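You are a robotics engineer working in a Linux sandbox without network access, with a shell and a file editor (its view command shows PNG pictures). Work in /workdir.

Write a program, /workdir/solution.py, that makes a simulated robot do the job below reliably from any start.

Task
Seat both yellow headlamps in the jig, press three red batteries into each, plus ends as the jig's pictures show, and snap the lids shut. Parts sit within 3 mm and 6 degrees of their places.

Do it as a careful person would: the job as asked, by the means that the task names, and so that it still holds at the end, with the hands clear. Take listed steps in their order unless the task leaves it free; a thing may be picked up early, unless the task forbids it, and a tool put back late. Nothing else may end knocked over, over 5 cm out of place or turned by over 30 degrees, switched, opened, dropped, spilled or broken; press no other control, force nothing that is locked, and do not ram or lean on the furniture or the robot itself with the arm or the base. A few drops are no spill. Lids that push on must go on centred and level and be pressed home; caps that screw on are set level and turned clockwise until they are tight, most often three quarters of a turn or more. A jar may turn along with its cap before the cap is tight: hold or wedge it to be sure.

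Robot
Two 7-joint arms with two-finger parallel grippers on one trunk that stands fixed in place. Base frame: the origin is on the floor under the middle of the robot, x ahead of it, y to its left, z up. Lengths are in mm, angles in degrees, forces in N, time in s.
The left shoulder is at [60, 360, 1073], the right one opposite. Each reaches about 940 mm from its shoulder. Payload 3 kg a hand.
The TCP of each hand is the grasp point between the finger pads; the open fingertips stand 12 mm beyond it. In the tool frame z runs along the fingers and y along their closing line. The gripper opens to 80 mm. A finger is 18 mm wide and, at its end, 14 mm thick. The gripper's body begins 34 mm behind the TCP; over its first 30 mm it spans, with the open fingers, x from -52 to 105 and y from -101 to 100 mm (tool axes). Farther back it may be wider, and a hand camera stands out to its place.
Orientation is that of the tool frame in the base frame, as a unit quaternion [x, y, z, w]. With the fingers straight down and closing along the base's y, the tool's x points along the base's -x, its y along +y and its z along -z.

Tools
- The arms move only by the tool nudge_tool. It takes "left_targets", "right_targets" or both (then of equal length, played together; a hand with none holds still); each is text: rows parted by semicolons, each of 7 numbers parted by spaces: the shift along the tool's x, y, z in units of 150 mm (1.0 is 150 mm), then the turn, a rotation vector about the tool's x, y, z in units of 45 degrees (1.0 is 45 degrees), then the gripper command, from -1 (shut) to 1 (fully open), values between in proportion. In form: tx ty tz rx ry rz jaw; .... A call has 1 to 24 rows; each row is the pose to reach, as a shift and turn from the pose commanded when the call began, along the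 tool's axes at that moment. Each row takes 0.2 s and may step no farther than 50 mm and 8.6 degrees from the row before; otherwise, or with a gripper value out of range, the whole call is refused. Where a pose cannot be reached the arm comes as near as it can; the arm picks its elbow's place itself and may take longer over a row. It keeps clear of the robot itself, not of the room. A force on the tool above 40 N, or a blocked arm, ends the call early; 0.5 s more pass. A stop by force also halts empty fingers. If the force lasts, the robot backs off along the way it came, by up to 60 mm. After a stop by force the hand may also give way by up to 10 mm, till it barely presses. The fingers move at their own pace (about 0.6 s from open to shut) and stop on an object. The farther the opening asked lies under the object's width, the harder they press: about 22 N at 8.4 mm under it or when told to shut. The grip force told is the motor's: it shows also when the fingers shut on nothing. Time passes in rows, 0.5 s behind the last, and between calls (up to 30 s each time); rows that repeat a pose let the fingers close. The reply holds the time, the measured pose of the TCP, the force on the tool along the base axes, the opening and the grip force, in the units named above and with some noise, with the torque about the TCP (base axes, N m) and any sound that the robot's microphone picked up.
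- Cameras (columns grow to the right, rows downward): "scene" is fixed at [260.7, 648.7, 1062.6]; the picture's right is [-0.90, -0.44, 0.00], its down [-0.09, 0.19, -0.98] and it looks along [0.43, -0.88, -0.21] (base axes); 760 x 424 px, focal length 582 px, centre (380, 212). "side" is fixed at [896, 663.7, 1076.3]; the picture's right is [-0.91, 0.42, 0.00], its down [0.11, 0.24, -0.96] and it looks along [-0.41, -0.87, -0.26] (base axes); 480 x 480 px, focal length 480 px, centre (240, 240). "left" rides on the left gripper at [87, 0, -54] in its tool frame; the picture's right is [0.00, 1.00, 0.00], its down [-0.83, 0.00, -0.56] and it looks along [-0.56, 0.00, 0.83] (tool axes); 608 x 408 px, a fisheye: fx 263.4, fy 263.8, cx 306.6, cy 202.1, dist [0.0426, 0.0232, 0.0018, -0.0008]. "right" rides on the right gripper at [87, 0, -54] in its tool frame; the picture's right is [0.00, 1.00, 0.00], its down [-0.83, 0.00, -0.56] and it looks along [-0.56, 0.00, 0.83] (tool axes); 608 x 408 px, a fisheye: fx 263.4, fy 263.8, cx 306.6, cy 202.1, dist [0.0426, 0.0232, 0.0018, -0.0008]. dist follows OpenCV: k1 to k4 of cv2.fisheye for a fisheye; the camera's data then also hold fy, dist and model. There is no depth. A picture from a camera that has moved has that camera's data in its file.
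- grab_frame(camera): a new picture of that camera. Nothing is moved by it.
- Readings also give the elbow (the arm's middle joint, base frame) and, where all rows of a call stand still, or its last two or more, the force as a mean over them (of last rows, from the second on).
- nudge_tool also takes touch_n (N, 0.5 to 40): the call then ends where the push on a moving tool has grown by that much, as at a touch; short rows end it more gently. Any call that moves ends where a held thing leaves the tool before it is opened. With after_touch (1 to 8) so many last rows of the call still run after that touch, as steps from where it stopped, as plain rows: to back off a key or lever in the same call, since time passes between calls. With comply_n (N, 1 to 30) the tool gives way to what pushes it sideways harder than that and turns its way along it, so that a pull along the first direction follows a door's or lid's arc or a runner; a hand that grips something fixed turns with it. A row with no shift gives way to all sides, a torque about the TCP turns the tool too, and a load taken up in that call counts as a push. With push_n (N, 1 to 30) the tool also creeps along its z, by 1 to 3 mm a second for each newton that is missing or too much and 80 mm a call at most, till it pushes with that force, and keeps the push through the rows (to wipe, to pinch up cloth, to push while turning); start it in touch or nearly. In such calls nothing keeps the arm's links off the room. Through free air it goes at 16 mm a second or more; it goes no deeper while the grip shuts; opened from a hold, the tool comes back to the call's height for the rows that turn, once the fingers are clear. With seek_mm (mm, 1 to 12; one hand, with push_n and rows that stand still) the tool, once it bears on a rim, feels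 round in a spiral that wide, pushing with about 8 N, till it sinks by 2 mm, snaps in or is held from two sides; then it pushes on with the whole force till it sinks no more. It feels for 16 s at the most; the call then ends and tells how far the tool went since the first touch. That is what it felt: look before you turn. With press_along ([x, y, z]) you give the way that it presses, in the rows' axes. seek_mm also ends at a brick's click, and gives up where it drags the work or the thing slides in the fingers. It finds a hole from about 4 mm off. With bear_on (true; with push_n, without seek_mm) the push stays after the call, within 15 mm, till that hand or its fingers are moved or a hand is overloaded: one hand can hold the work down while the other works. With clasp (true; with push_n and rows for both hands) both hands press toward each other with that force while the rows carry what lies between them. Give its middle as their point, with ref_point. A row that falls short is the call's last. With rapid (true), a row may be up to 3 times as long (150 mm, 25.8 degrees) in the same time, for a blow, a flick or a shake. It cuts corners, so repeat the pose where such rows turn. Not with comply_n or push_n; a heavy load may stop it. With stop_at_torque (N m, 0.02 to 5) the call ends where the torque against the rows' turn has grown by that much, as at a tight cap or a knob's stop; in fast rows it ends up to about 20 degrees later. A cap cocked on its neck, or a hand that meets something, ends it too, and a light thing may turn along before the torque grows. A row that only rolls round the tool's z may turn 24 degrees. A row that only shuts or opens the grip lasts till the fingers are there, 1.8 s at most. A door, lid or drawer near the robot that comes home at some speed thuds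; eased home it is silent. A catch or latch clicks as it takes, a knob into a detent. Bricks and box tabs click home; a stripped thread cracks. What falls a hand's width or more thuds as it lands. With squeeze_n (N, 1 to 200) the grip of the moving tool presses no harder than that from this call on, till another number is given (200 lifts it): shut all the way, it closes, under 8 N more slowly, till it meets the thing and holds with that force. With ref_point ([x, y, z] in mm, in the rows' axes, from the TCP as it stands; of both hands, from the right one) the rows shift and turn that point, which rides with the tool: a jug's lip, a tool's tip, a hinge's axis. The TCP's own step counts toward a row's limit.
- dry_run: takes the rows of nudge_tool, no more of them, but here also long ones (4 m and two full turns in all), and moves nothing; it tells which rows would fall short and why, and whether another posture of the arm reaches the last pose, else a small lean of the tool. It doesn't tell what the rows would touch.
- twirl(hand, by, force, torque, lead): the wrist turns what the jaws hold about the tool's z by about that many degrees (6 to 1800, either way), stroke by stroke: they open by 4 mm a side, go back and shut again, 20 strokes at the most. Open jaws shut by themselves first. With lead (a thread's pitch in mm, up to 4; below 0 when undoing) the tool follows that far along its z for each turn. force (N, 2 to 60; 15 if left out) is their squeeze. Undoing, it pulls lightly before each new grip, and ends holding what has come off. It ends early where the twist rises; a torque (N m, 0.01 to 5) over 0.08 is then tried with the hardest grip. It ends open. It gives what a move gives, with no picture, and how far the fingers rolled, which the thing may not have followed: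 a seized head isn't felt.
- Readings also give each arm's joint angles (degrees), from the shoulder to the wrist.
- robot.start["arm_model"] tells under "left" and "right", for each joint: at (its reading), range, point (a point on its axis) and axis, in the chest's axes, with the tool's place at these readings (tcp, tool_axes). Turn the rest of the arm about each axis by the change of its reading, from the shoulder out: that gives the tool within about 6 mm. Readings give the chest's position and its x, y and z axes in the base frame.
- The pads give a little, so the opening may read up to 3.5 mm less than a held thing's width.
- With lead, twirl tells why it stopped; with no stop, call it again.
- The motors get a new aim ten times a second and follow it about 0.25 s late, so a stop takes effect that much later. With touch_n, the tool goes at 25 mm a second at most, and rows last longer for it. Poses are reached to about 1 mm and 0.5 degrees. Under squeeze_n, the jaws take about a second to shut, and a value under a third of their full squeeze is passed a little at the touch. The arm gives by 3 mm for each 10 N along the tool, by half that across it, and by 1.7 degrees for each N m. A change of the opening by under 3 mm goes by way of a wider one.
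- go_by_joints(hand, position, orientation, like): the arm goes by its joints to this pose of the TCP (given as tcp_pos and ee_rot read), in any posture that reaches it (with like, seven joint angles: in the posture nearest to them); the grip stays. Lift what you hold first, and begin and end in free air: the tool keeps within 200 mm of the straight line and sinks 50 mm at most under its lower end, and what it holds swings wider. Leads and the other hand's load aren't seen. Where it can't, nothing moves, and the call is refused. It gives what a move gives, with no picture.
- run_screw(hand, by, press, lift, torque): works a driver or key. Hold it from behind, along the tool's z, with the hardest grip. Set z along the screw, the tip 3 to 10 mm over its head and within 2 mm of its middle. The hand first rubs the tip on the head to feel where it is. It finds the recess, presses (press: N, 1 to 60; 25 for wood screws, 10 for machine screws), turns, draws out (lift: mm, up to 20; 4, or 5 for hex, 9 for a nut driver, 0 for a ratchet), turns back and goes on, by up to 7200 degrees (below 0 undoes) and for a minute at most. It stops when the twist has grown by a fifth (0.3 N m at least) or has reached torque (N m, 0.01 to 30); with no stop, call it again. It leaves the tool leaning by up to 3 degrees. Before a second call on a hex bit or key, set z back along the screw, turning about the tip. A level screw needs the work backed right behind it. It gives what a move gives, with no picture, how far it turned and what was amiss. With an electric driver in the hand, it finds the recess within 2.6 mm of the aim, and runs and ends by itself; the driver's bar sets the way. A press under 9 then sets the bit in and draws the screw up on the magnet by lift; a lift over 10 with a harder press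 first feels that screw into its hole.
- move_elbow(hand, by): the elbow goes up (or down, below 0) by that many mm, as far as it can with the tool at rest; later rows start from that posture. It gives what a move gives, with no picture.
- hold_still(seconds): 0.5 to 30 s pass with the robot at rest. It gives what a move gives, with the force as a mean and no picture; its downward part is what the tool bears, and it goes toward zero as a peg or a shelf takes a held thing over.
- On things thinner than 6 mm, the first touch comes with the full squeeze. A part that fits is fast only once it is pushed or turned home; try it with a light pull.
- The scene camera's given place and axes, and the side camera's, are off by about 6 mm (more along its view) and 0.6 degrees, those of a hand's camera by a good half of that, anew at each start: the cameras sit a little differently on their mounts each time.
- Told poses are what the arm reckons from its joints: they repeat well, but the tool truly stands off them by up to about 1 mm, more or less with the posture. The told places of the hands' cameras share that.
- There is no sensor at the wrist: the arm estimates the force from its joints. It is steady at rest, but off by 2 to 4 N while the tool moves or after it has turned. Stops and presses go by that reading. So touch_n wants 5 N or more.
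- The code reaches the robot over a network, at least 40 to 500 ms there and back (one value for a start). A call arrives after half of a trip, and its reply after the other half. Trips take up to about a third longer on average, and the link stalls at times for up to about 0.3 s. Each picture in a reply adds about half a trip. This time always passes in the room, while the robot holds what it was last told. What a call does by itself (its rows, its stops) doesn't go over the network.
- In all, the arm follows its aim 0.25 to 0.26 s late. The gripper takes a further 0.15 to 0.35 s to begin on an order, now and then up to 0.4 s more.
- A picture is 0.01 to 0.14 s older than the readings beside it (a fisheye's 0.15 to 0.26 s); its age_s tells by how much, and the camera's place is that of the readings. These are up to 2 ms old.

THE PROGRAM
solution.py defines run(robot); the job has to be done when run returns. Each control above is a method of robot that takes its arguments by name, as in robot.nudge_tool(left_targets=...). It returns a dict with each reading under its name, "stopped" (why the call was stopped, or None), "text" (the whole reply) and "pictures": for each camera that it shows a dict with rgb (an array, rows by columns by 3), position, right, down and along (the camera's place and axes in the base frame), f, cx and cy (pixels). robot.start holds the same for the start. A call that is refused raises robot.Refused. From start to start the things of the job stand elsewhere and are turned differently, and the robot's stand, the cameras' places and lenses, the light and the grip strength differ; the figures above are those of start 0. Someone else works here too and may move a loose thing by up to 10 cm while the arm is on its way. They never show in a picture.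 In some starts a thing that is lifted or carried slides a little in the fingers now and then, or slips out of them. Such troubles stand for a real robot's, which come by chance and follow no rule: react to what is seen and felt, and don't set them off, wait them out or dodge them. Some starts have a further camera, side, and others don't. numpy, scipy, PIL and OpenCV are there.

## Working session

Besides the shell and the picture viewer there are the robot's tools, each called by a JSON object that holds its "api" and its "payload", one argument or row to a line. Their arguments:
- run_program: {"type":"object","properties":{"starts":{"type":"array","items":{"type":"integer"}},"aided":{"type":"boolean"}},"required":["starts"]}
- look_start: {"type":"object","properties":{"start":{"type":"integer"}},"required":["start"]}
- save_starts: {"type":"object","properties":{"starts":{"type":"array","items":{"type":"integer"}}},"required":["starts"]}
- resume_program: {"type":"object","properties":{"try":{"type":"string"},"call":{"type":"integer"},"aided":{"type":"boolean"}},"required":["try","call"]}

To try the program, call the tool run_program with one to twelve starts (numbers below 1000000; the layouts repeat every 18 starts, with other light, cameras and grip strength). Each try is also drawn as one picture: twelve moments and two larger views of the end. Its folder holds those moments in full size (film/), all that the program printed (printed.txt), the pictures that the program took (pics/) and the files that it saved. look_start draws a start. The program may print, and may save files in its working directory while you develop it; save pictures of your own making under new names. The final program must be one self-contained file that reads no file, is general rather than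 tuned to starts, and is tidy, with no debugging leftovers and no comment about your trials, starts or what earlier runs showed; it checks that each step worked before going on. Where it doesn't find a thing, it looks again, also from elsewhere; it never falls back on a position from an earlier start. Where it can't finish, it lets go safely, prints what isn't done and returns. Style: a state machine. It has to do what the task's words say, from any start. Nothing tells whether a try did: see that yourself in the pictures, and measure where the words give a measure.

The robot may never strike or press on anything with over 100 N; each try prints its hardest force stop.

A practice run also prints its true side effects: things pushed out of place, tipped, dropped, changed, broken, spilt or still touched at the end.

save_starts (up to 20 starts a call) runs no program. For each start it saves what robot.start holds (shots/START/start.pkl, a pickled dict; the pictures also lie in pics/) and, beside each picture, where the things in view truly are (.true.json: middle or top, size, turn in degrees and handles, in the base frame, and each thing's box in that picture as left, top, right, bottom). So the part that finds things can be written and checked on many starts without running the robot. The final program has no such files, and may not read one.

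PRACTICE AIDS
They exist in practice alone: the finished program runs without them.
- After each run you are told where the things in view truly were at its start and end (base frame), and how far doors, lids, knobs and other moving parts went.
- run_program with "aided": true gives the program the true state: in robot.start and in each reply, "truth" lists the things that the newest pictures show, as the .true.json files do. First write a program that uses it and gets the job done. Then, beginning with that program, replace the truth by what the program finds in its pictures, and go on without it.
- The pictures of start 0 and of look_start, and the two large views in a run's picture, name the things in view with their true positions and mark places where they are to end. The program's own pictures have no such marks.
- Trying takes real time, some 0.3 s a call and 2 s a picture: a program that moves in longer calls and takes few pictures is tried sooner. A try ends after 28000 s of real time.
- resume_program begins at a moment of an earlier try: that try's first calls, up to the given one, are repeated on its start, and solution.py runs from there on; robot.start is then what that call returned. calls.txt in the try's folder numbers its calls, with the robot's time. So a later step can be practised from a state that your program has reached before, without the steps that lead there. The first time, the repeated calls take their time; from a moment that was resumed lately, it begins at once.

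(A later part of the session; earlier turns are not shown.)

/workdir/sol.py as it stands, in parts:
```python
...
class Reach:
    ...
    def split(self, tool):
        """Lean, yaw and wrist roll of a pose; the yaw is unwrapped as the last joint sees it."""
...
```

```bash
cd /workdir && cat src/e_job.py
```

```text
# ---------------------------------------------------------------------------- the job

POCKETS, SLOTS = (0, 1), (0, 1, 2)
MOST_STEPS, MOST_SETBACKS, MOST_SEARCHES = 400, 30, 8
SLIDES = {"lamp": np.r_[2.5, 0.3, 2.5, 0, 6, 0.3],      # how far a held thing may shift and turn, in its own axes
          "battery": np.r_[0.3, 2, 1.5, 0, 1.5, 1]}
SEARCH_SPOTS = ((-90, 0), (-90, -230), (60, -250), (-90, 250), (50, 220), (60, 0))      # round the jig's foot
LID_PRESS_ANGLE = 32.0                      # from here on a lid is pressed shut from above


class State(enum.Enum):
    """Each value names the method of Job that runs the state and returns the next one."""
    LOCATE = "locate"
    SEARCH = "search"
    CHECK_JIG = "check_jig"
    CHOOSE = "choose"
    LOOK = "look"
    AIM = "aim"
    TOW = "tow"
    GRASP = "grasp"
    CARRY = "carry"
    SET_DOWN = "set_down"
    SEAT_LAMP = "seat_lamp"
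    LAY_BATTERY = "lay_battery"
    PRESS_BATTERY = "press_battery"
    INSPECT = "inspect"
    SWING_LID = "swing_lid"
    SNAP_LID = "snap_lid"
    CHECK_LID = "check_lid"
    RECOVER = "recover"
    GIVE_UP = "give_up"
    FINISH = "finish"


@dataclass
class Seat:
    """A lamp that sits in a pocket of the jig."""
    pose: Pose
    lid: float = 180.0
    laid: set = field(default_factory=set)      # slots in which a battery lies the right way round
    pressed: set = field(default_factory=set)   # those of them where it was then pressed home
    inspected: bool = True
    doubts: int = 0                             # views in a row that did not show what should be there
    closing: bool = False                       # work on the lid has begun
    latched: bool = False                       # the lid has clicked or come fully home
    shut: bool = False                          # and has been seen to stay down

    def boxes(self):
        return carried(self.pose, lamp_boxes(self.lid))


class Job:
    """The state machine, with what is known about the bench."""

    def __init__(self, robot):
        self.robot = robot
        self.arms = {name: Arm(robot, name) for name in ("left", "right")}
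        self.arm = self.bench = self.polarity = None
        self.loose, self.seats = [], {}
        self.thing = self.step = self.pocket = self.last_view = None
        self.setbacks, self.searches, self.stalled, self.jig_in_doubt = 0, 0, False, False

    def run(self):
        """Step from state to state; a setback leads to RECOVER, and too many of them to GIVE_UP."""
        state, endings = State.LOCATE, (State.GIVE_UP, State.FINISH)
        for steps in itertools.count():
            if state not in endings and (steps > MOST_STEPS or self.setbacks > MOST_SETBACKS):
                state = State.GIVE_UP
            try:
                state = getattr(self, state.value)()
            except (Setback, self.robot.Refused) as setback:
                print(f"Setback in {state.name}: {setback}")
                self.setbacks, self.stalled = self.setbacks + 1, isinstance(setback, Stall)
                state = None if state in endings else State.RECOVER
            if state is None:
                break
        print("Not done: " + "; ".join(self.undone()) if self.undone() else "Both headlamps are loaded and shut.")

    def undone(self):
        """What is left of the job, in words."""
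        items = []
        for pocket, side in zip(POCKETS, ("right", "left")):
            seat = self.seats.get(pocket)
            if not seat:
                items.append(f"no headlamp is seated, loaded and shut in the {side} pocket")
            elif len(seat.pressed) < len(SLOTS):
                items.append(f"the {side} headlamp has only {len(seat.pressed)} of its 3 batteries and is open")
            elif not seat.shut:
                items.append(f"the {side} headlamp is loaded but its lid is not shut")
        return items

    # ------------------------------------------------------------------------ moving and seeing

    def planner(self, ignore=None, room=2.5):
        rows = [self.bench.boxes()] + [thing.boxes() for thing in self.loose if thing is not ignore]
        rows += [seat.boxes()[:2 if seat is ignore else None] for seat in self.seats.values()]
        return Planner({name: arm.reach for name, arm in self.arms.items()}, self.bench, np.vstack(rows), room)

    def travel(self, goal, jaw=None):
        """Take the working arm to a pose by a free way."""
        corners = self.arm.reach.route(self.arm.tool, goal, self.arm.body(jaw), self.planner().roomy)
        if corners is None:
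            raise Blocked(f"the {self.arm.name} arm has no free way")
        self.arm.move(corners, jaw)

    def park(self):
        """Draw the working arm back: out of the things' way in a line, then by its joints."""
        arm = self.arm
        if norm(arm.tool.p - arm.reach.rest.p) > 20:
            way = arm.reach.line(arm.tool, arm.reach.rest)
            if arm.tool.p[2] < arm.reach.rest.p[2] - 60 or norm(arm.tool.p - arm.reach.rest.p) > 250:
                self.travel(way[(len(way) - 1) // 2])
            arm.fold()

    def use(self, hand):
        """Make one arm the working one, after the other has drawn back."""
        for self.arm in self.arms.values():
            if self.arm.name != hand:
                self.park()
        self.arm = self.arms[hand]

    def handy(self, point):
        """The hand for work at a point: the one at work, unless the other is clearly nearer."""
        return min(self.arms.values(), key=lambda arm: norm(point - arm.reach.shoulder) - 130 * (arm is self.arm)).name

    def look_at(self, hand, point, distance, sight=-Z, near=None, jaw=80.0):
        """A view of a point, from a pose that is handy to `near` or to where the hand is."""
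        self.use(hand)
        body, planner = self.arm.body(jaw), self.planner()
        for tool in itertools.islice(planner.lookouts(hand, near or self.arm.tool, point, distance, body, sight), 6):
            corners = self.arm.reach.route(self.arm.tool, tool, body, planner.roomy)
            if corners:
                self.arm.move(corners, jaw)
                return self.arm.view()
        raise Blocked(f"the {hand} camera cannot be brought to its mark")

    def notice(self, view, kind, farthest):
        """Bring the loose things of a kind up to date with a view.  On a seated lamp, only steep views count."""
        eye, planner = view.camera.p, self.planner()
        if kind == "lamp":
            found = [pose for pose in find_lamps(view, self.bench, farthest)
                     if all(norm(pose.p - seat.pose.p) > 18 for seat in self.seats.values())]
        else:
            found = [pose for pose in find_batteries(view, self.bench, farthest) if not self.in_slot(pose, eye)]
        found = [pose for pose in found if not self.bench.over_lamp(pose.p) or angle_between(eye - pose.p, Z) < 35]
        known = [thing for thing in self.loose if thing.kind == kind]
        outdated = [thing for thing in known if norm(thing.middle() - eye) < min(0.85 * farthest, 1.3 * thing.seen_from)
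                    and view.shows(thing.middle()) and planner.in_sight(eye, thing.middle() + 4 * Z)]
        self.loose = [thing for thing in self.loose if thing not in outdated]
        for pose in found:
            fresh = Thing(kind, pose, norm(pose.p - eye))
            twin = min(known, key=fresh.mismatch, default=None)
            if twin and fresh.mismatch(twin) < 1:
                known.remove(twin)
                if twin in outdated or fresh.seen_from < twin.seen_from:
                    twin.pose, twin.seen_from = fresh.pose, fresh.seen_from
                fresh = twin
            if fresh not in self.loose:
                self.loose.append(fresh)

    def in_slot(self, pose, eye):
        """Whether a battery seen from `eye` is one that lies in its slot."""
        slots = [self.target((pocket, slot)) for pocket, seat in self.seats.items() for slot in seat.laid]
        rays = [(slot.inverse() @ eye, slot.inverse() @ pose.p) for slot in slots]
        return any(np.all(np.abs(a + (b - a) * (1 - a[2]) / (b[2] - a[2])) < (12, 4, 2)) for a, b in rays)

    def target(self, place):
        """Where a lamp or battery belongs for a place, which is (pocket,) or (pocket, slot)."""
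        if len(place) == 1:
            return self.bench.pocket(place[0])
        lamp = self.seats[place[0]].pose if place[0] in self.seats else self.bench.pocket(place[0])
        return slot_pose(lamp, place[1], self.polarity[place])

    def places(self, kind):
        """The places that still wait for a thing of this kind."""
        if kind == "lamp":
            return [(pocket,) for pocket in POCKETS if pocket not in self.seats]
        taken = {(pocket, slot) for pocket, seat in self.seats.items() for slot in seat.laid}
        return [place for place in itertools.product(POCKETS, SLOTS) if place not in taken]

    def ready(self, kind):
        """Those of them that may be filled now.  The middle slot comes first: its battery guides the other two in."""
        places = self.places(kind)
        return [place for place in places if kind == "lamp" or place[1] == 1 or (place[0], 1) not in places]

    def missing(self, kind):
        """How many things of a kind have yet to be found."""
        return len(self.places(kind)) - sum(thing.kind == kind for thing in self.loose)

    def measure_jig(self, view, expected, spread):
        """The jig stands loose on its board, so it is measured anew where a view shows its pictures."""
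        pose, support = jig_outline(self.polarity).track(view, expected, np.r_[spread, spread, 0, 0, 0, spread / 3])
        if support > 0.35:
            self.bench.jig = pose

    def measure_seat(self, view, pocket):
        """A seated lamp has a little play, so it is measured anew before each step."""
        pose, support = RIM.track(view, self.bench.pocket(pocket), np.r_[1.5, 1.5, 0.3, 0.3, 0.3, 1.5])
        seat = self.seats[pocket]
        if support < 0.35:
            seat.doubts += 1
            if seat.doubts > 3 and not self.arm.load:
                del self.seats[pocket]
                self.bench.occupied.remove(pocket)
            raise Setback("the headlamp is not seen in its pocket")
        seat.pose = level(np.r_[pose.p[:2], self.bench.pocket(pocket).p[2]], pose.yaw())

    def shows_battery(self, view, place):
        """Whether a slot holds a battery that points as the jig's picture does."""
        target = self.target(place)
        pose, support = BATTERY.track(view, target.shifted(1.5 * Z), np.r_[1.5, 0.7, 1.5, 0, 5, 1.5])
        in_place = np.all(np.abs(target.inverse() @ pose.p) < (5, 3.5, 7))
        return in_place and support > 0.5 and plus_ahead(view, pose) > 0.2

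    # ------------------------------------------------------------------------ finding things

    def locate(self):
        """Calibrate the cameras, find the jig, its pictures, the leaflet and the parts, and look behind the jig."""
        views = []
        for arm in self.arms.values():
            picture = arm.picture()
            if not arm.calibrate(picture):
                raise Setback(f"the {arm.name} camera does not make out its fingers")
            views.append(arm.view(picture))
        found = find_jig(views)
        if not found:
            raise Setback("the jig is not seen")
        self.bench = Bench(found[0])
        self.bench.leaflet = find_leaflet(views, self.bench.table)
        close = [self.look_at(hand, self.bench.jig @ (-20, 0, 0), 190, self.bench.jig.R @ (0.3, side, -1))
                 for hand, side in (("left", -0.4), ("right", 0.4))]
        found = find_jig(close, self.bench.jig)
        if not found:
            raise Setback("the jig is not seen from close by")
        self.bench = Bench(found[0])
        self.bench.leaflet = find_leaflet(views + close, self.bench.table)
        if not self.bench.leaflet:
            raise Setback("the leaflet is not seen")
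        self.polarity = found[1]
        for view in views + close:
            self.notice(view, "lamp", 560)
            self.notice(view, "battery", 520)
        self.notice(self.look_at(self.arm.name, self.bench.table @ (85, 0, BOARD_HEIGHT), 220), "battery", 330)
        return State.SEARCH if max(map(self.missing, ("lamp", "battery"))) > 0 else State.CHOOSE

    def search(self):
        """Look over the bench until everything that is still needed has been seen; each round looks differently."""
        self.searches += 1
        if self.searches > MOST_SEARCHES:
            return State.GIVE_UP
        sight = turn(137 * self.searches * Z) @ (0.4, 0, -1)
        spots = [self.bench.table @ (x, y, 0) for x, y in SEARCH_SPOTS]
        for spot in sorted(spots, key=lambda spot: norm(spot - self.arm.tool.p)):
            kinds = [kind for kind in ("lamp", "battery") if self.missing(kind) > 0]
            if not kinds:
                break
            with contextlib.suppress(Blocked):
                view = self.look_at(self.handy(spot), spot, 260, sight)
                for kind in kinds:
                    self.notice(view, kind, 450)
        return State.CHOOSE

    def check_jig(self):
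        """After a setback near the jig, see whether it still stands where it did."""
        before, self.jig_in_doubt = self.bench.jig, False
        sight = turn(137 * self.setbacks * Z) @ (0.25, 0, -1)
        view = self.look_at(self.handy(before.p), before @ (PICTURE_X, 0, 0), 220, sight)
        found = find_jig([view], before)
        if found:
            self.measure_jig(view, Pose(np.r_[found[0].p[:2], before.p[2]], found[0].R), 2)
            for seat in self.seats.values():
                seat.pose = self.bench.jig @ before.inverse() @ seat.pose
        return State.CHOOSE

    def choose(self):
        """Lamps first, then batteries, then lids; batteries that the open lids would hem in are moved early."""
        self.thing = self.step = None
        if self.jig_in_doubt:
            return State.CHECK_JIG
        for self.pocket, seat in self.seats.items():
            if not seat.inspected:
                return State.CHECK_LID if seat.closing else State.INSPECT
            if seat.laid - seat.pressed:
                return State.PRESS_BATTERY
        if self.places("lamp"):
            due = [thing for thing in self.loose if thing.kind == "lamp"
                   or thing.setbacks < 3 + len(self.seats) and self.bench.under_lids(thing.pose.p)]
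        elif self.places("battery"):
            due = [thing for thing in self.loose if thing.kind == "battery"]
        else:
            for self.pocket, seat in self.seats.items():
                if not seat.shut:
                    return State.SWING_LID if seat.lid > LID_PRESS_ANGLE + 15 else State.SNAP_LID
            return State.FINISH
        if not due:
            return State.SEARCH
        self.thing = min(due, key=self.urgency)
        return State.LOOK

    def urgency(self, thing):
        """Sorts batteries before lamps, then the untroubled, those that lie on a lamp, and the near ones first."""
< truncated lines 304-344 >
...w, "battery", 300)
        if thing not in self.loose or thing.seen_from == math.inf:
            print(f"A {thing.kind} is no longer where it was seen.")
            self.loose = [other for other in self.loose if other is not thing]
            return State.CHOOSE
        if norm((thing.middle() - mark)[:2]) > 20:
            return State.LOOK
        self.settle(thing, [self.last_view])
        self.step = self.plan(thing)
        if not self.step:
            raise Setback(f"no arm can get at the {thing.kind}")
        return State.AIM

    def settle(self, thing, views):
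        """A thing that seems to lie flat is fitted again at the height of the surface under it."""
        pose = thing.pose
        height, tilt = self.bench.floor(pose.p) + thing.rest_height(), angle_between(pose.R[:, 2], Z)
        if tilt < 12 and pose.p[2] < height + min(2.5, 4 - tilt / 4) and not self.bench.over_lamp(pose.p):
            flat = level(np.r_[pose.p[:2], height], pose.yaw())
            thing.pose, _ = thing.outline().refine(views, flat, np.r_[5, 5, 0, 0, 0, 8], reaches=(5, 3, 2))

    def aim(self):
        """Hover over the thing, measure it from this second place too, and plan again."""
        thing, step = self.thing, self.step
        self.use(step.hand)
        self.travel(step.start().shifted(HOVER * step.up()), step.opening())
        views = [self.arm.view(), self.last_view]
        pose, support = triangulate(thing.outline(), views, thing.pose)
        if support.min() < 0.3 or support.max() < 0.5:
            raise Setback(f"the {thing.kind} is not where it was a moment ago")
        thing.pose = pose if thing.kind == "lamp" else Pose(pose.p, upright(pose.R[:, 0]))
        self.settle(thing, views)
        if not self.planner(ignore=thing).confirms(step):
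            self.step = self.plan(thing)
            if not self.step:
                raise Setback(f"no arm can get at the {thing.kind}")
            self.use(self.step.hand)
        self.travel(self.step.start().shifted(HOVER / 2 * self.step.up()), self.step.opening())
        return State.TOW if isinstance(self.step, Tow) else State.GRASP

    # ------------------------------------------------------------------------ handling things

    def tow(self):
        """Draw the thing into the open under the shut fingertips."""
        arm, step = self.arm, self.step
        print(f"Drawing a {step.thing.kind} clear of its neighbours.")
        if not arm.feel(step.start().shifted(-7 * Z)) or arm.tool.p[2] > step.start().p[2] + 3:
            raise Setback(f"the fingertips did not come down on the {step.thing.kind}")
        pressed = arm.tool.shifted(-1.8 * Z)
        arm.play([pressed] * 2)
        arm.play(arm.reach.line(pressed, pressed.shifted(step.stroke), 3.0), touch_n=14)
        arm.rise(HOVER)
        step.thing.pose = step.target
        return State.LOOK

    def grasp(self):
        """Come down round the thing, shut the jaws, check their width and lift."""
        arm, step = self.arm, self.step
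        arm.feel(step.start())
        if norm(arm.tool.p - step.start().p) > 2.2:
            raise Setback(f"the fingers met something on their way to the {step.thing.kind}")
        arm.set_jaw(0, squeeze_n=200)
        if not arm.holds(step.grip.width):
            raise Setback(f"the jaws closed to {arm.width:.0f} mm on the {step.thing.kind}")
        self.loose.remove(step.thing)
        arm.load = [step.thing.boxes(step.grip.held.inverse())]
        arm.rise(HOVER, step.up())
        return State.CARRY

    def carry(self):
        """Bring the load over its target, and measure both there."""
        arm, step = self.arm, self.step
        self.travel(step.end().shifted(HOVER * Z))
        view, pose = arm.view(), arm.tool @ step.grip.held.inverse()
        if not arm.holds(step.grip.width):
            raise Setback(f"the {step.thing.kind} is no longer held")
        if not step.place:
            self.notice(view.without(step.thing.boxes(pose) + margin(6)), "battery", 220)
            others = [thing.boxes() for thing in self.loose]
            if others and clearance(carried(step.end(), arm.body(step.grip.width + 8)), np.vstack(others)) < 1:
                raise Setback("the chosen spot is taken")
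            return State.SET_DOWN
        if overlook(step.grip.held) > 12 or step.thing.kind == "battery":
            pose, support = step.thing.outline().track(view, pose, SLIDES[step.thing.kind])
            if support < 0.35:
                raise Setback(f"the {step.thing.kind} has shifted in the fingers")
            seen = pose if step.thing.kind == "lamp" else level(pose.p, pose.yaw())
            step.grip = replace(step.grip, held=seen.inverse() @ arm.tool)
        view = view.without(step.thing.boxes(pose))
        if step.thing.kind == "battery":
            self.measure_seat(view, step.place[0])
        else:
            self.measure_jig(view, self.bench.jig, 1.2)
        step.target = self.target(step.place)
        return State.LAY_BATTERY if step.thing.kind == "battery" else State.SEAT_LAMP

    def lower(self, beyond, tolerance, seek=False):
        """Lower the load till it touches, or to a little beyond its target, and let go there."""
        arm, step, tool = self.arm, self.step, self.step.end()
        arm.move([tool.shifted(12 * Z)], step=12)
        arm.feel(tool.shifted(-beyond * Z), 6, 2)
        if seek and arm.tool.p[2] > tool.p[2] + tolerance:
            arm.seek()
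        if not arm.holds(step.grip.width):
            raise Setback(f"the {step.thing.kind} is no longer held")
        if arm.tool.p[2] > tool.p[2] + tolerance:
            raise Setback(f"the {step.thing.kind} stops {arm.tool.p[2] - tool.p[2]:.0f} mm too high")
        arm.set_jaw(step.grip.width + 8)
        arm.load = []
        step.thing.pose, step.thing.seen_from = step.target, math.inf
        self.loose.append(step.thing)
        arm.rise(HOVER + 8)

    def set_down(self):
        """Put the load on its spot on the bench; it is looked at anew before its next step."""
        self.lower(3, 8)
        print(f"A {self.step.thing.kind} is moved to a handier spot.")
        return State.CHOOSE

    def seat_lamp(self):
        """Lower the lamp into its pocket, and see that it sits there."""
        lamp, (pocket,) = self.step.thing, self.step.place
        self.lower(4, 3.5, seek=True)
        view = self.look_at(self.arm.name, lamp.middle(), 170)
        self.measure_jig(view, self.bench.jig, 2.5)
        lamp.pose, support = OPEN_LAMP.track(view, self.bench.pocket(pocket), np.r_[2, 2, 2, 3, 3, 3])
        offset = self.bench.pocket(pocket).inverse() @ lamp.pose
        if support < 0.4 or np.abs(offset.p).max() > 3 or norm(turn_vector(offset.R)) > 5:
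            raise Setback("the headlamp does not sit in its pocket")
        self.seats[pocket] = Seat(lamp.pose)
        self.loose = [thing for thing in self.loose if thing is not lamp and self.places(thing.kind)]
        self.bench.occupied.add(pocket)
        self.measure_seat(view, pocket)
        print("A headlamp is seated.")
        return State.CHOOSE

    def lay_battery(self):
        """Let the battery go in its slot, which is inspected next."""
        pocket, slot = self.step.place
        self.lower(0, 2.5)
        self.loose.remove(self.step.thing)
        self.seats[pocket].laid.add(slot)
        self.seats[pocket].inspected = False
        return State.CHOOSE

    def inspect(self):
        """See which slots hold a battery the right way round, and whether any other lies about."""
        seat = self.seats[self.pocket]
        sight = turn(137 * (self.setbacks + seat.doubts) * Z) @ (0.35 * bool(seat.doubts), 0, -1)
        view = self.look_at(self.handy(seat.pose.p), seat.pose.p, 150, sight, jaw=max(self.arm.jaw, 30))
        self.measure_seat(view, self.pocket)
        seen = {slot for slot in SLOTS if self.shows_battery(view, (self.pocket, slot))}
        if seat.laid - seen and seat.doubts < 2:
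            seat.doubts += 1
            return State.INSPECT
        seat.laid, seat.pressed, seat.inspected, seat.doubts = seen, seat.pressed & seen, True, 0
        self.notice(view, "battery", 260)
        return State.CHOOSE

    def press(self, point, height, depth, force):
        """Press a point of the lamp at work with the shut fingertips; tells how far above it they stopped."""
        seat = self.seats[self.pocket]
        planner = self.planner(ignore=seat)
        options = {hand: planner.press(hand, arm.tool, seat.pose, point, height) for hand, arm in self.arms.items()}
        hand = min(options, key=lambda hand: options[hand][0] + 4 * (self.arms[hand] is not self.arm))
        tool = options[hand][1]
        if tool is None:
            raise Setback("no arm can press there")
        self.use(hand)
        if self.arm.jaw > 0:
            self.travel(tool.shifted((height + 15) * Z), 0)
        self.arm.move([tool.shifted(height * Z)], step=12)
        self.arm.feel(tool.shifted(-depth * Z), force, 2)
        gap, clicked = self.arm.tool.p[2] - tool.p[2], "click" in self.arm.reply["text"]
        self.arm.rise(HOVER + 8)
        return gap, clicked

    def press_battery(self):
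        """Press a battery down near its minus end, where it rides on the spring."""
        seat = self.seats[self.pocket]
        slot = min(seat.laid - seat.pressed)
        plus = self.polarity[self.pocket, slot]
        point = np.array([(slot - 1) * SLOT_PITCH - 1.5, -8 * plus, BATTERY_RADIUS - SLOT_DEPTH])
        gap, _ = self.press(point, 14, 7, 14)
        seat.inspected = False
        if gap > 1.8:
            raise Setback(f"the battery stands {gap:.0f} mm proud of its slot")
        seat.pressed.add(slot)
        print("A battery is pressed in.")
        return State.CHOOSE

    def swing_lid(self):
        """Turn the lid over in strokes; the hand turns with it so that the lamp is not lifted."""
        seat = self.seats[self.pocket]
        seat.closing, seat.inspected = True, False
        planner = self.planner(ignore=seat)
        ways = [(hand, yaw) for hand in self.arms for yaw in (180, 0)]
        hand, yaw = max(ways, key=lambda way: len(planner.lid_stroke(*way, seat.pose, seat.lid, LID_PRESS_ANGLE))
                        + 1.5 * (way[0] == self.handy(seat.pose.p)))
        self.use(hand)
        arm, beside = self.arm, False
        while seat.lid > LID_PRESS_ANGLE + 6:
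            arc = planner.lid_stroke(hand, yaw, seat.pose, seat.lid, LID_PRESS_ANGLE)
            if len(arc) < 3:
                raise Setback("no arm can turn the lid")
            if beside:
                arm.move(arc[:1])
            else:
                self.travel(arc[0].shifted((HOVER + 10) * Z), LID_OPENING)
                if arm.feel(arc[0]):
                    raise Setback("the fingers met something on their way to the lid")
            arm.set_jaw(0, squeeze_n=12)
            if not arm.holds(LAMP_LENGTH):
                raise Setback(f"the jaws closed to {arm.width:.0f} mm on the lid")
            if arm.play(arc[1:] + arc[-1:]):
                raise Setback("the lid does not turn freely")
            seat.lid, beside = seat.lid - 4 * (len(arc) - 1), True
            arm.set_jaw(LID_OPENING, squeeze_n=200)
        arm.rise(HOVER + 8)
        return State.CHECK_LID

    def snap_lid(self):
        """Press the lid down on its catch: it has to click or come fully home."""
        seat = self.seats[self.pocket]
        seat.inspected = False
        gap, clicked = self.press(np.array([-12, 0, LID_HEIGHT]), 30, 7, 16)
        seat.latched = clicked or gap < 0.5
        if not seat.latched:
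            raise Setback(f"the lid stops {gap:.0f} mm short of its catch")
        return State.CHECK_LID

    def check_lid(self):
        """See from the side how far the lid stands open."""
        seat = self.seats[self.pocket]
        hand = self.handy(seat.pose.p)
        side = -np.sign(self.arms[hand].reach.shoulder[1]) * (-1) ** seat.doubts
        view = self.look_at(hand, seat.pose @ (10, 0, 10), 170, seat.pose.R @ (0, side, -1.2))
        seat.lid = lid_angle(view, seat.pose)
        if seat.latched and seat.lid > 10 and not seat.doubts:
            seat.doubts += 1
            return State.CHECK_LID
        seat.latched = seat.shut = seat.latched and seat.lid <= 10
        seat.inspected, seat.doubts = True, 0
        if seat.shut:
            print("A lid is snapped shut.")
        return State.CHOOSE

    # ------------------------------------------------------------------------ setbacks and the end

    def recover(self):
        """Get the hand clear.  A load still held is tried again or put aside; all else is looked at anew."""
        arm, step = self.arm, self.step
        if not self.polarity:
            for arm in sorted(self.arms.values(), key=lambda arm: arm is not self.arm):
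                arm.move([Pose(arm.reach.watch, attitude(30 * (self.setbacks % 3 - 1)))], 80)
            return State.LOCATE if self.setbacks < 6 else State.GIVE_UP
        if self.thing:
            self.thing.setbacks += 1
        self.jig_in_doubt |= norm(arm.tool.p - self.bench.jig.p) < 170
        if arm.load and arm.holds(step.grip.width):
            self.back_off()
            if step.thing.setbacks % 2 == 0 or not step.place:
                self.step = self.stage(step.thing, [(0, step.hand, step.grip)]) or step
            return State.CARRY
        if arm.load:
            point = (arm.tool @ step.grip.held.inverse()).p
            step.thing.pose = level(np.r_[point[:2], self.bench.floor(point) + step.thing.rest_height()])
            self.loose.append(step.thing)
        self.let_go()
        for seat in self.seats.values():
            if len(seat.pressed) < len(SLOTS) and norm(seat.pose.p - arm.tool.p) < 150:
                seat.inspected = False
        return State.CHOOSE

    def back_off(self):
        """Rise clear of the things; an arm that has stalled also goes to rest for a fresh posture."""
        if clearance(carried(self.arm.tool, self.arm.body()), self.planner().roomy) < 14:
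            self.arm.rise(HOVER)
        if self.stalled:
            self.park()

    def let_go(self):
        """Open the jaws if they press on anything, and get clear."""
        arm = self.arm
        arm.load = []
        if arm.jaw < arm.width - 3:
            arm.set_jaw(min(arm.width + 8, 80))
        self.back_off()

    def give_up(self):
        """Lower whatever is still held till it touches, and let go."""
        if not self.polarity:
            return None
        if self.arm.load:
            self.arm.feel(self.arm.tool.shifted((self.bench.table.p[2] - self.arm.tool.p[2]) * Z))
        self.let_go()
        return State.FINISH

    def finish(self):
        """Draw both hands clear."""
        for self.arm in self.arms.values():
            self.park()
        return None


def run(robot):
    Job(robot).run()
```

```bash
cd /workdir && cat > closeups.py <<'E'
import sys,glob,cv2,numpy as np,os
rows=[]
for r in sorted(glob.glob('runs/%s_*'%sys.argv[1])):
    if len(sys.argv)>2 and r.split('start')[1] not in sys.argv[2:]: continue
    ps=sorted(glob.glob(r+'/pics/*_left.png')+glob.glob(r+'/pics/*_right.png'))
    sel=[ps[-5],ps[-3],ps[-1]]
    t=[]
    for p,w in zip(sel,(300,300,300)):
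        im=cv2.imread(p); c=cv2.getRectSubPix(im,(w,w*2//3),(306,202)); c=cv2.resize(c,(420,280),interpolation=cv2.INTER_CUBIC)
        cv2.putText(c,r.split('_')[1]+' '+os.path.basename(p),(3,14),0,.5,(0,0,255),2); t.append(c)
    rows.append(np.hstack(t))
cv2.imwrite('tmp/m.png',np.vstack(rows[:3])); 
if len(rows)>3: cv2.imwrite('tmp/m2.png',np.vstack(rows[3:6]))
E
python closeups.py 026
```

```text
(no output)
```

View /workdir/tmp/m.png

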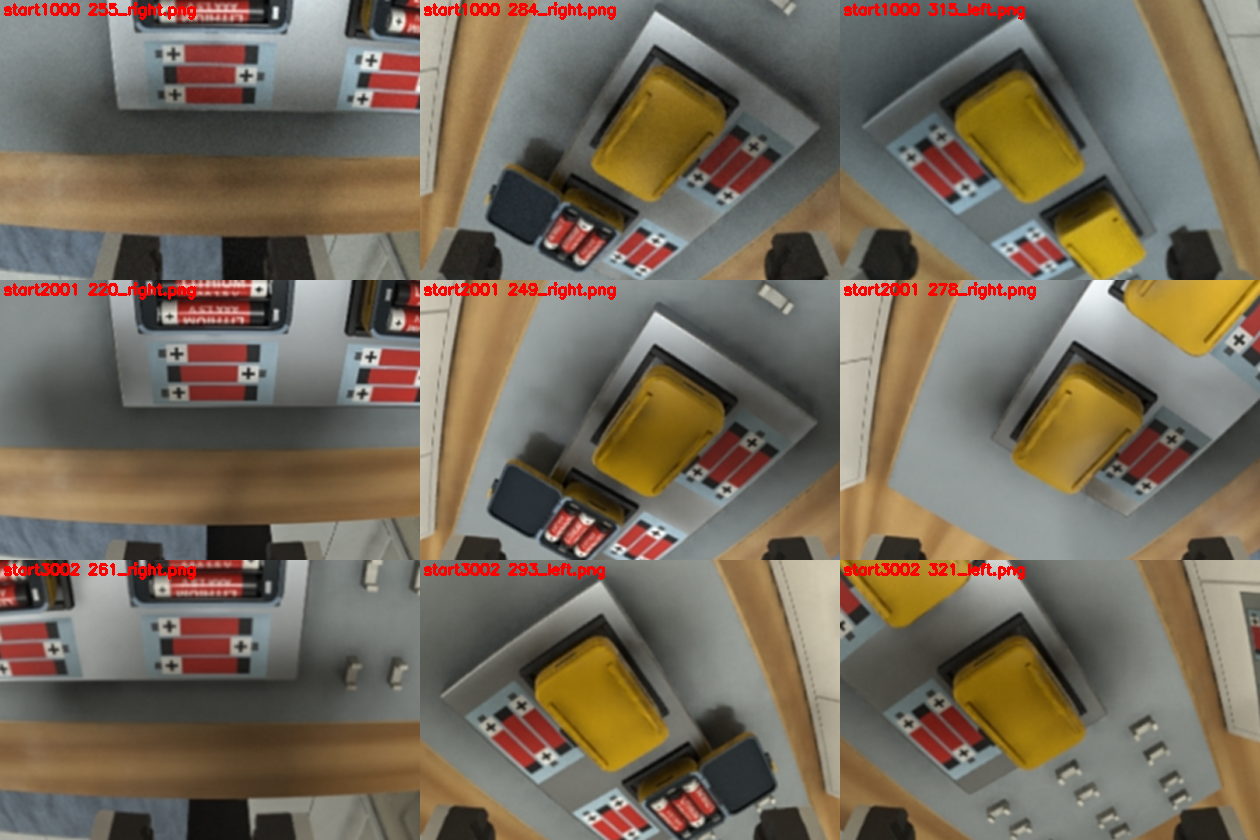

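View /workdir/tmp/m2.png

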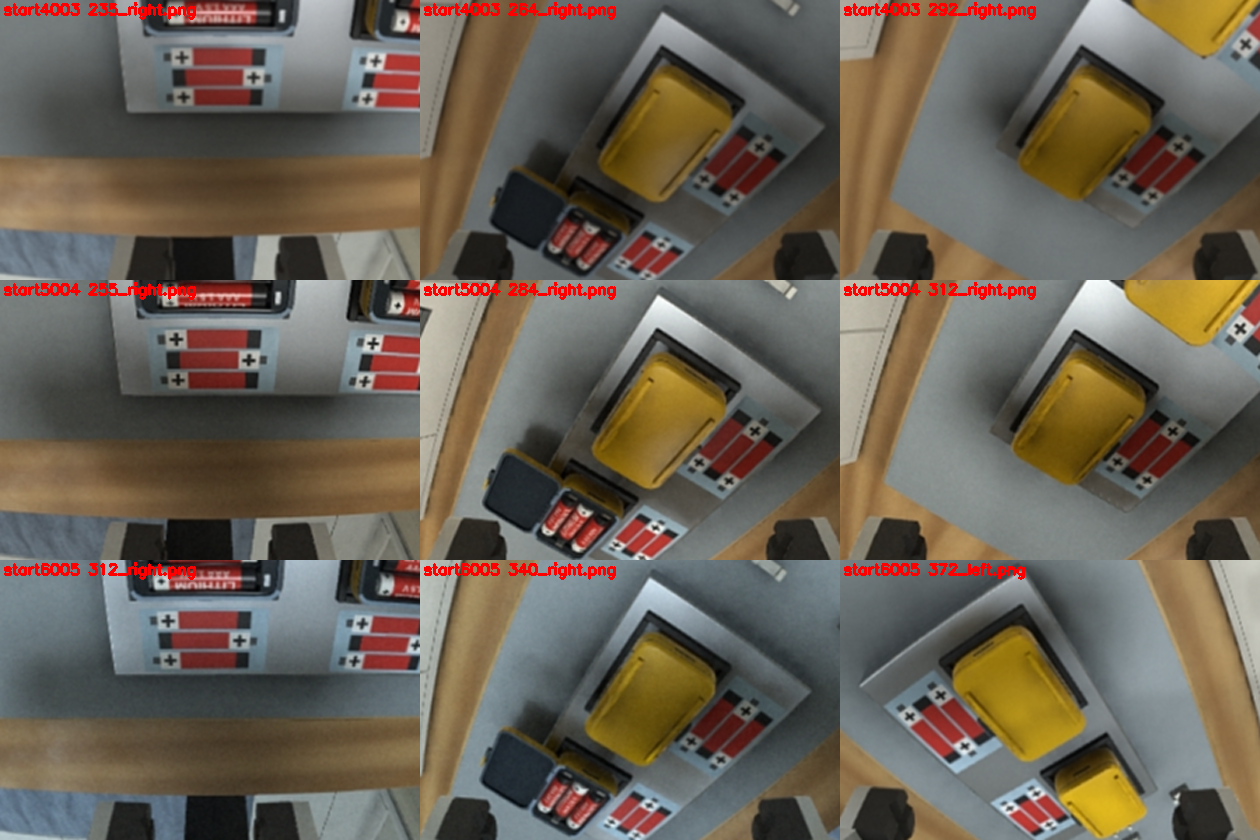

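```bash
cd /workdir && cat > loaded.py <<'E'
import sys,glob,cv2,numpy as np,os
t=[]
for r in sorted(glob.glob('runs/%s_*'%sys.argv[1])):
    if len(sys.argv)>2 and r.split('start')[1] not in sys.argv[2:]: continue
    ps=sorted(glob.glob(r+'/pics/*_left.png')+glob.glob(r+'/pics/*_right.png'))
    p=ps[-5]
    im=cv2.imread(p); c=im[20:200,86:526]; c=cv2.resize(c,None,fx=1.5,fy=1.5,interpolation=cv2.INTER_CUBIC)
    cv2.putText(c,r.split('_')[1]+' '+os.path.basename(p),(3,14),0,.5,(0,0,255),2); t.append(c)
while len(t)%2: t.append(np.zeros_like(t[0]))
cv2.imwrite('tmp/m.png',np.vstack([np.hstack(t[k:k+2]) for k in range(0,len(t),2)]))
E
python loaded.py 026
```

```text
(no output)
```

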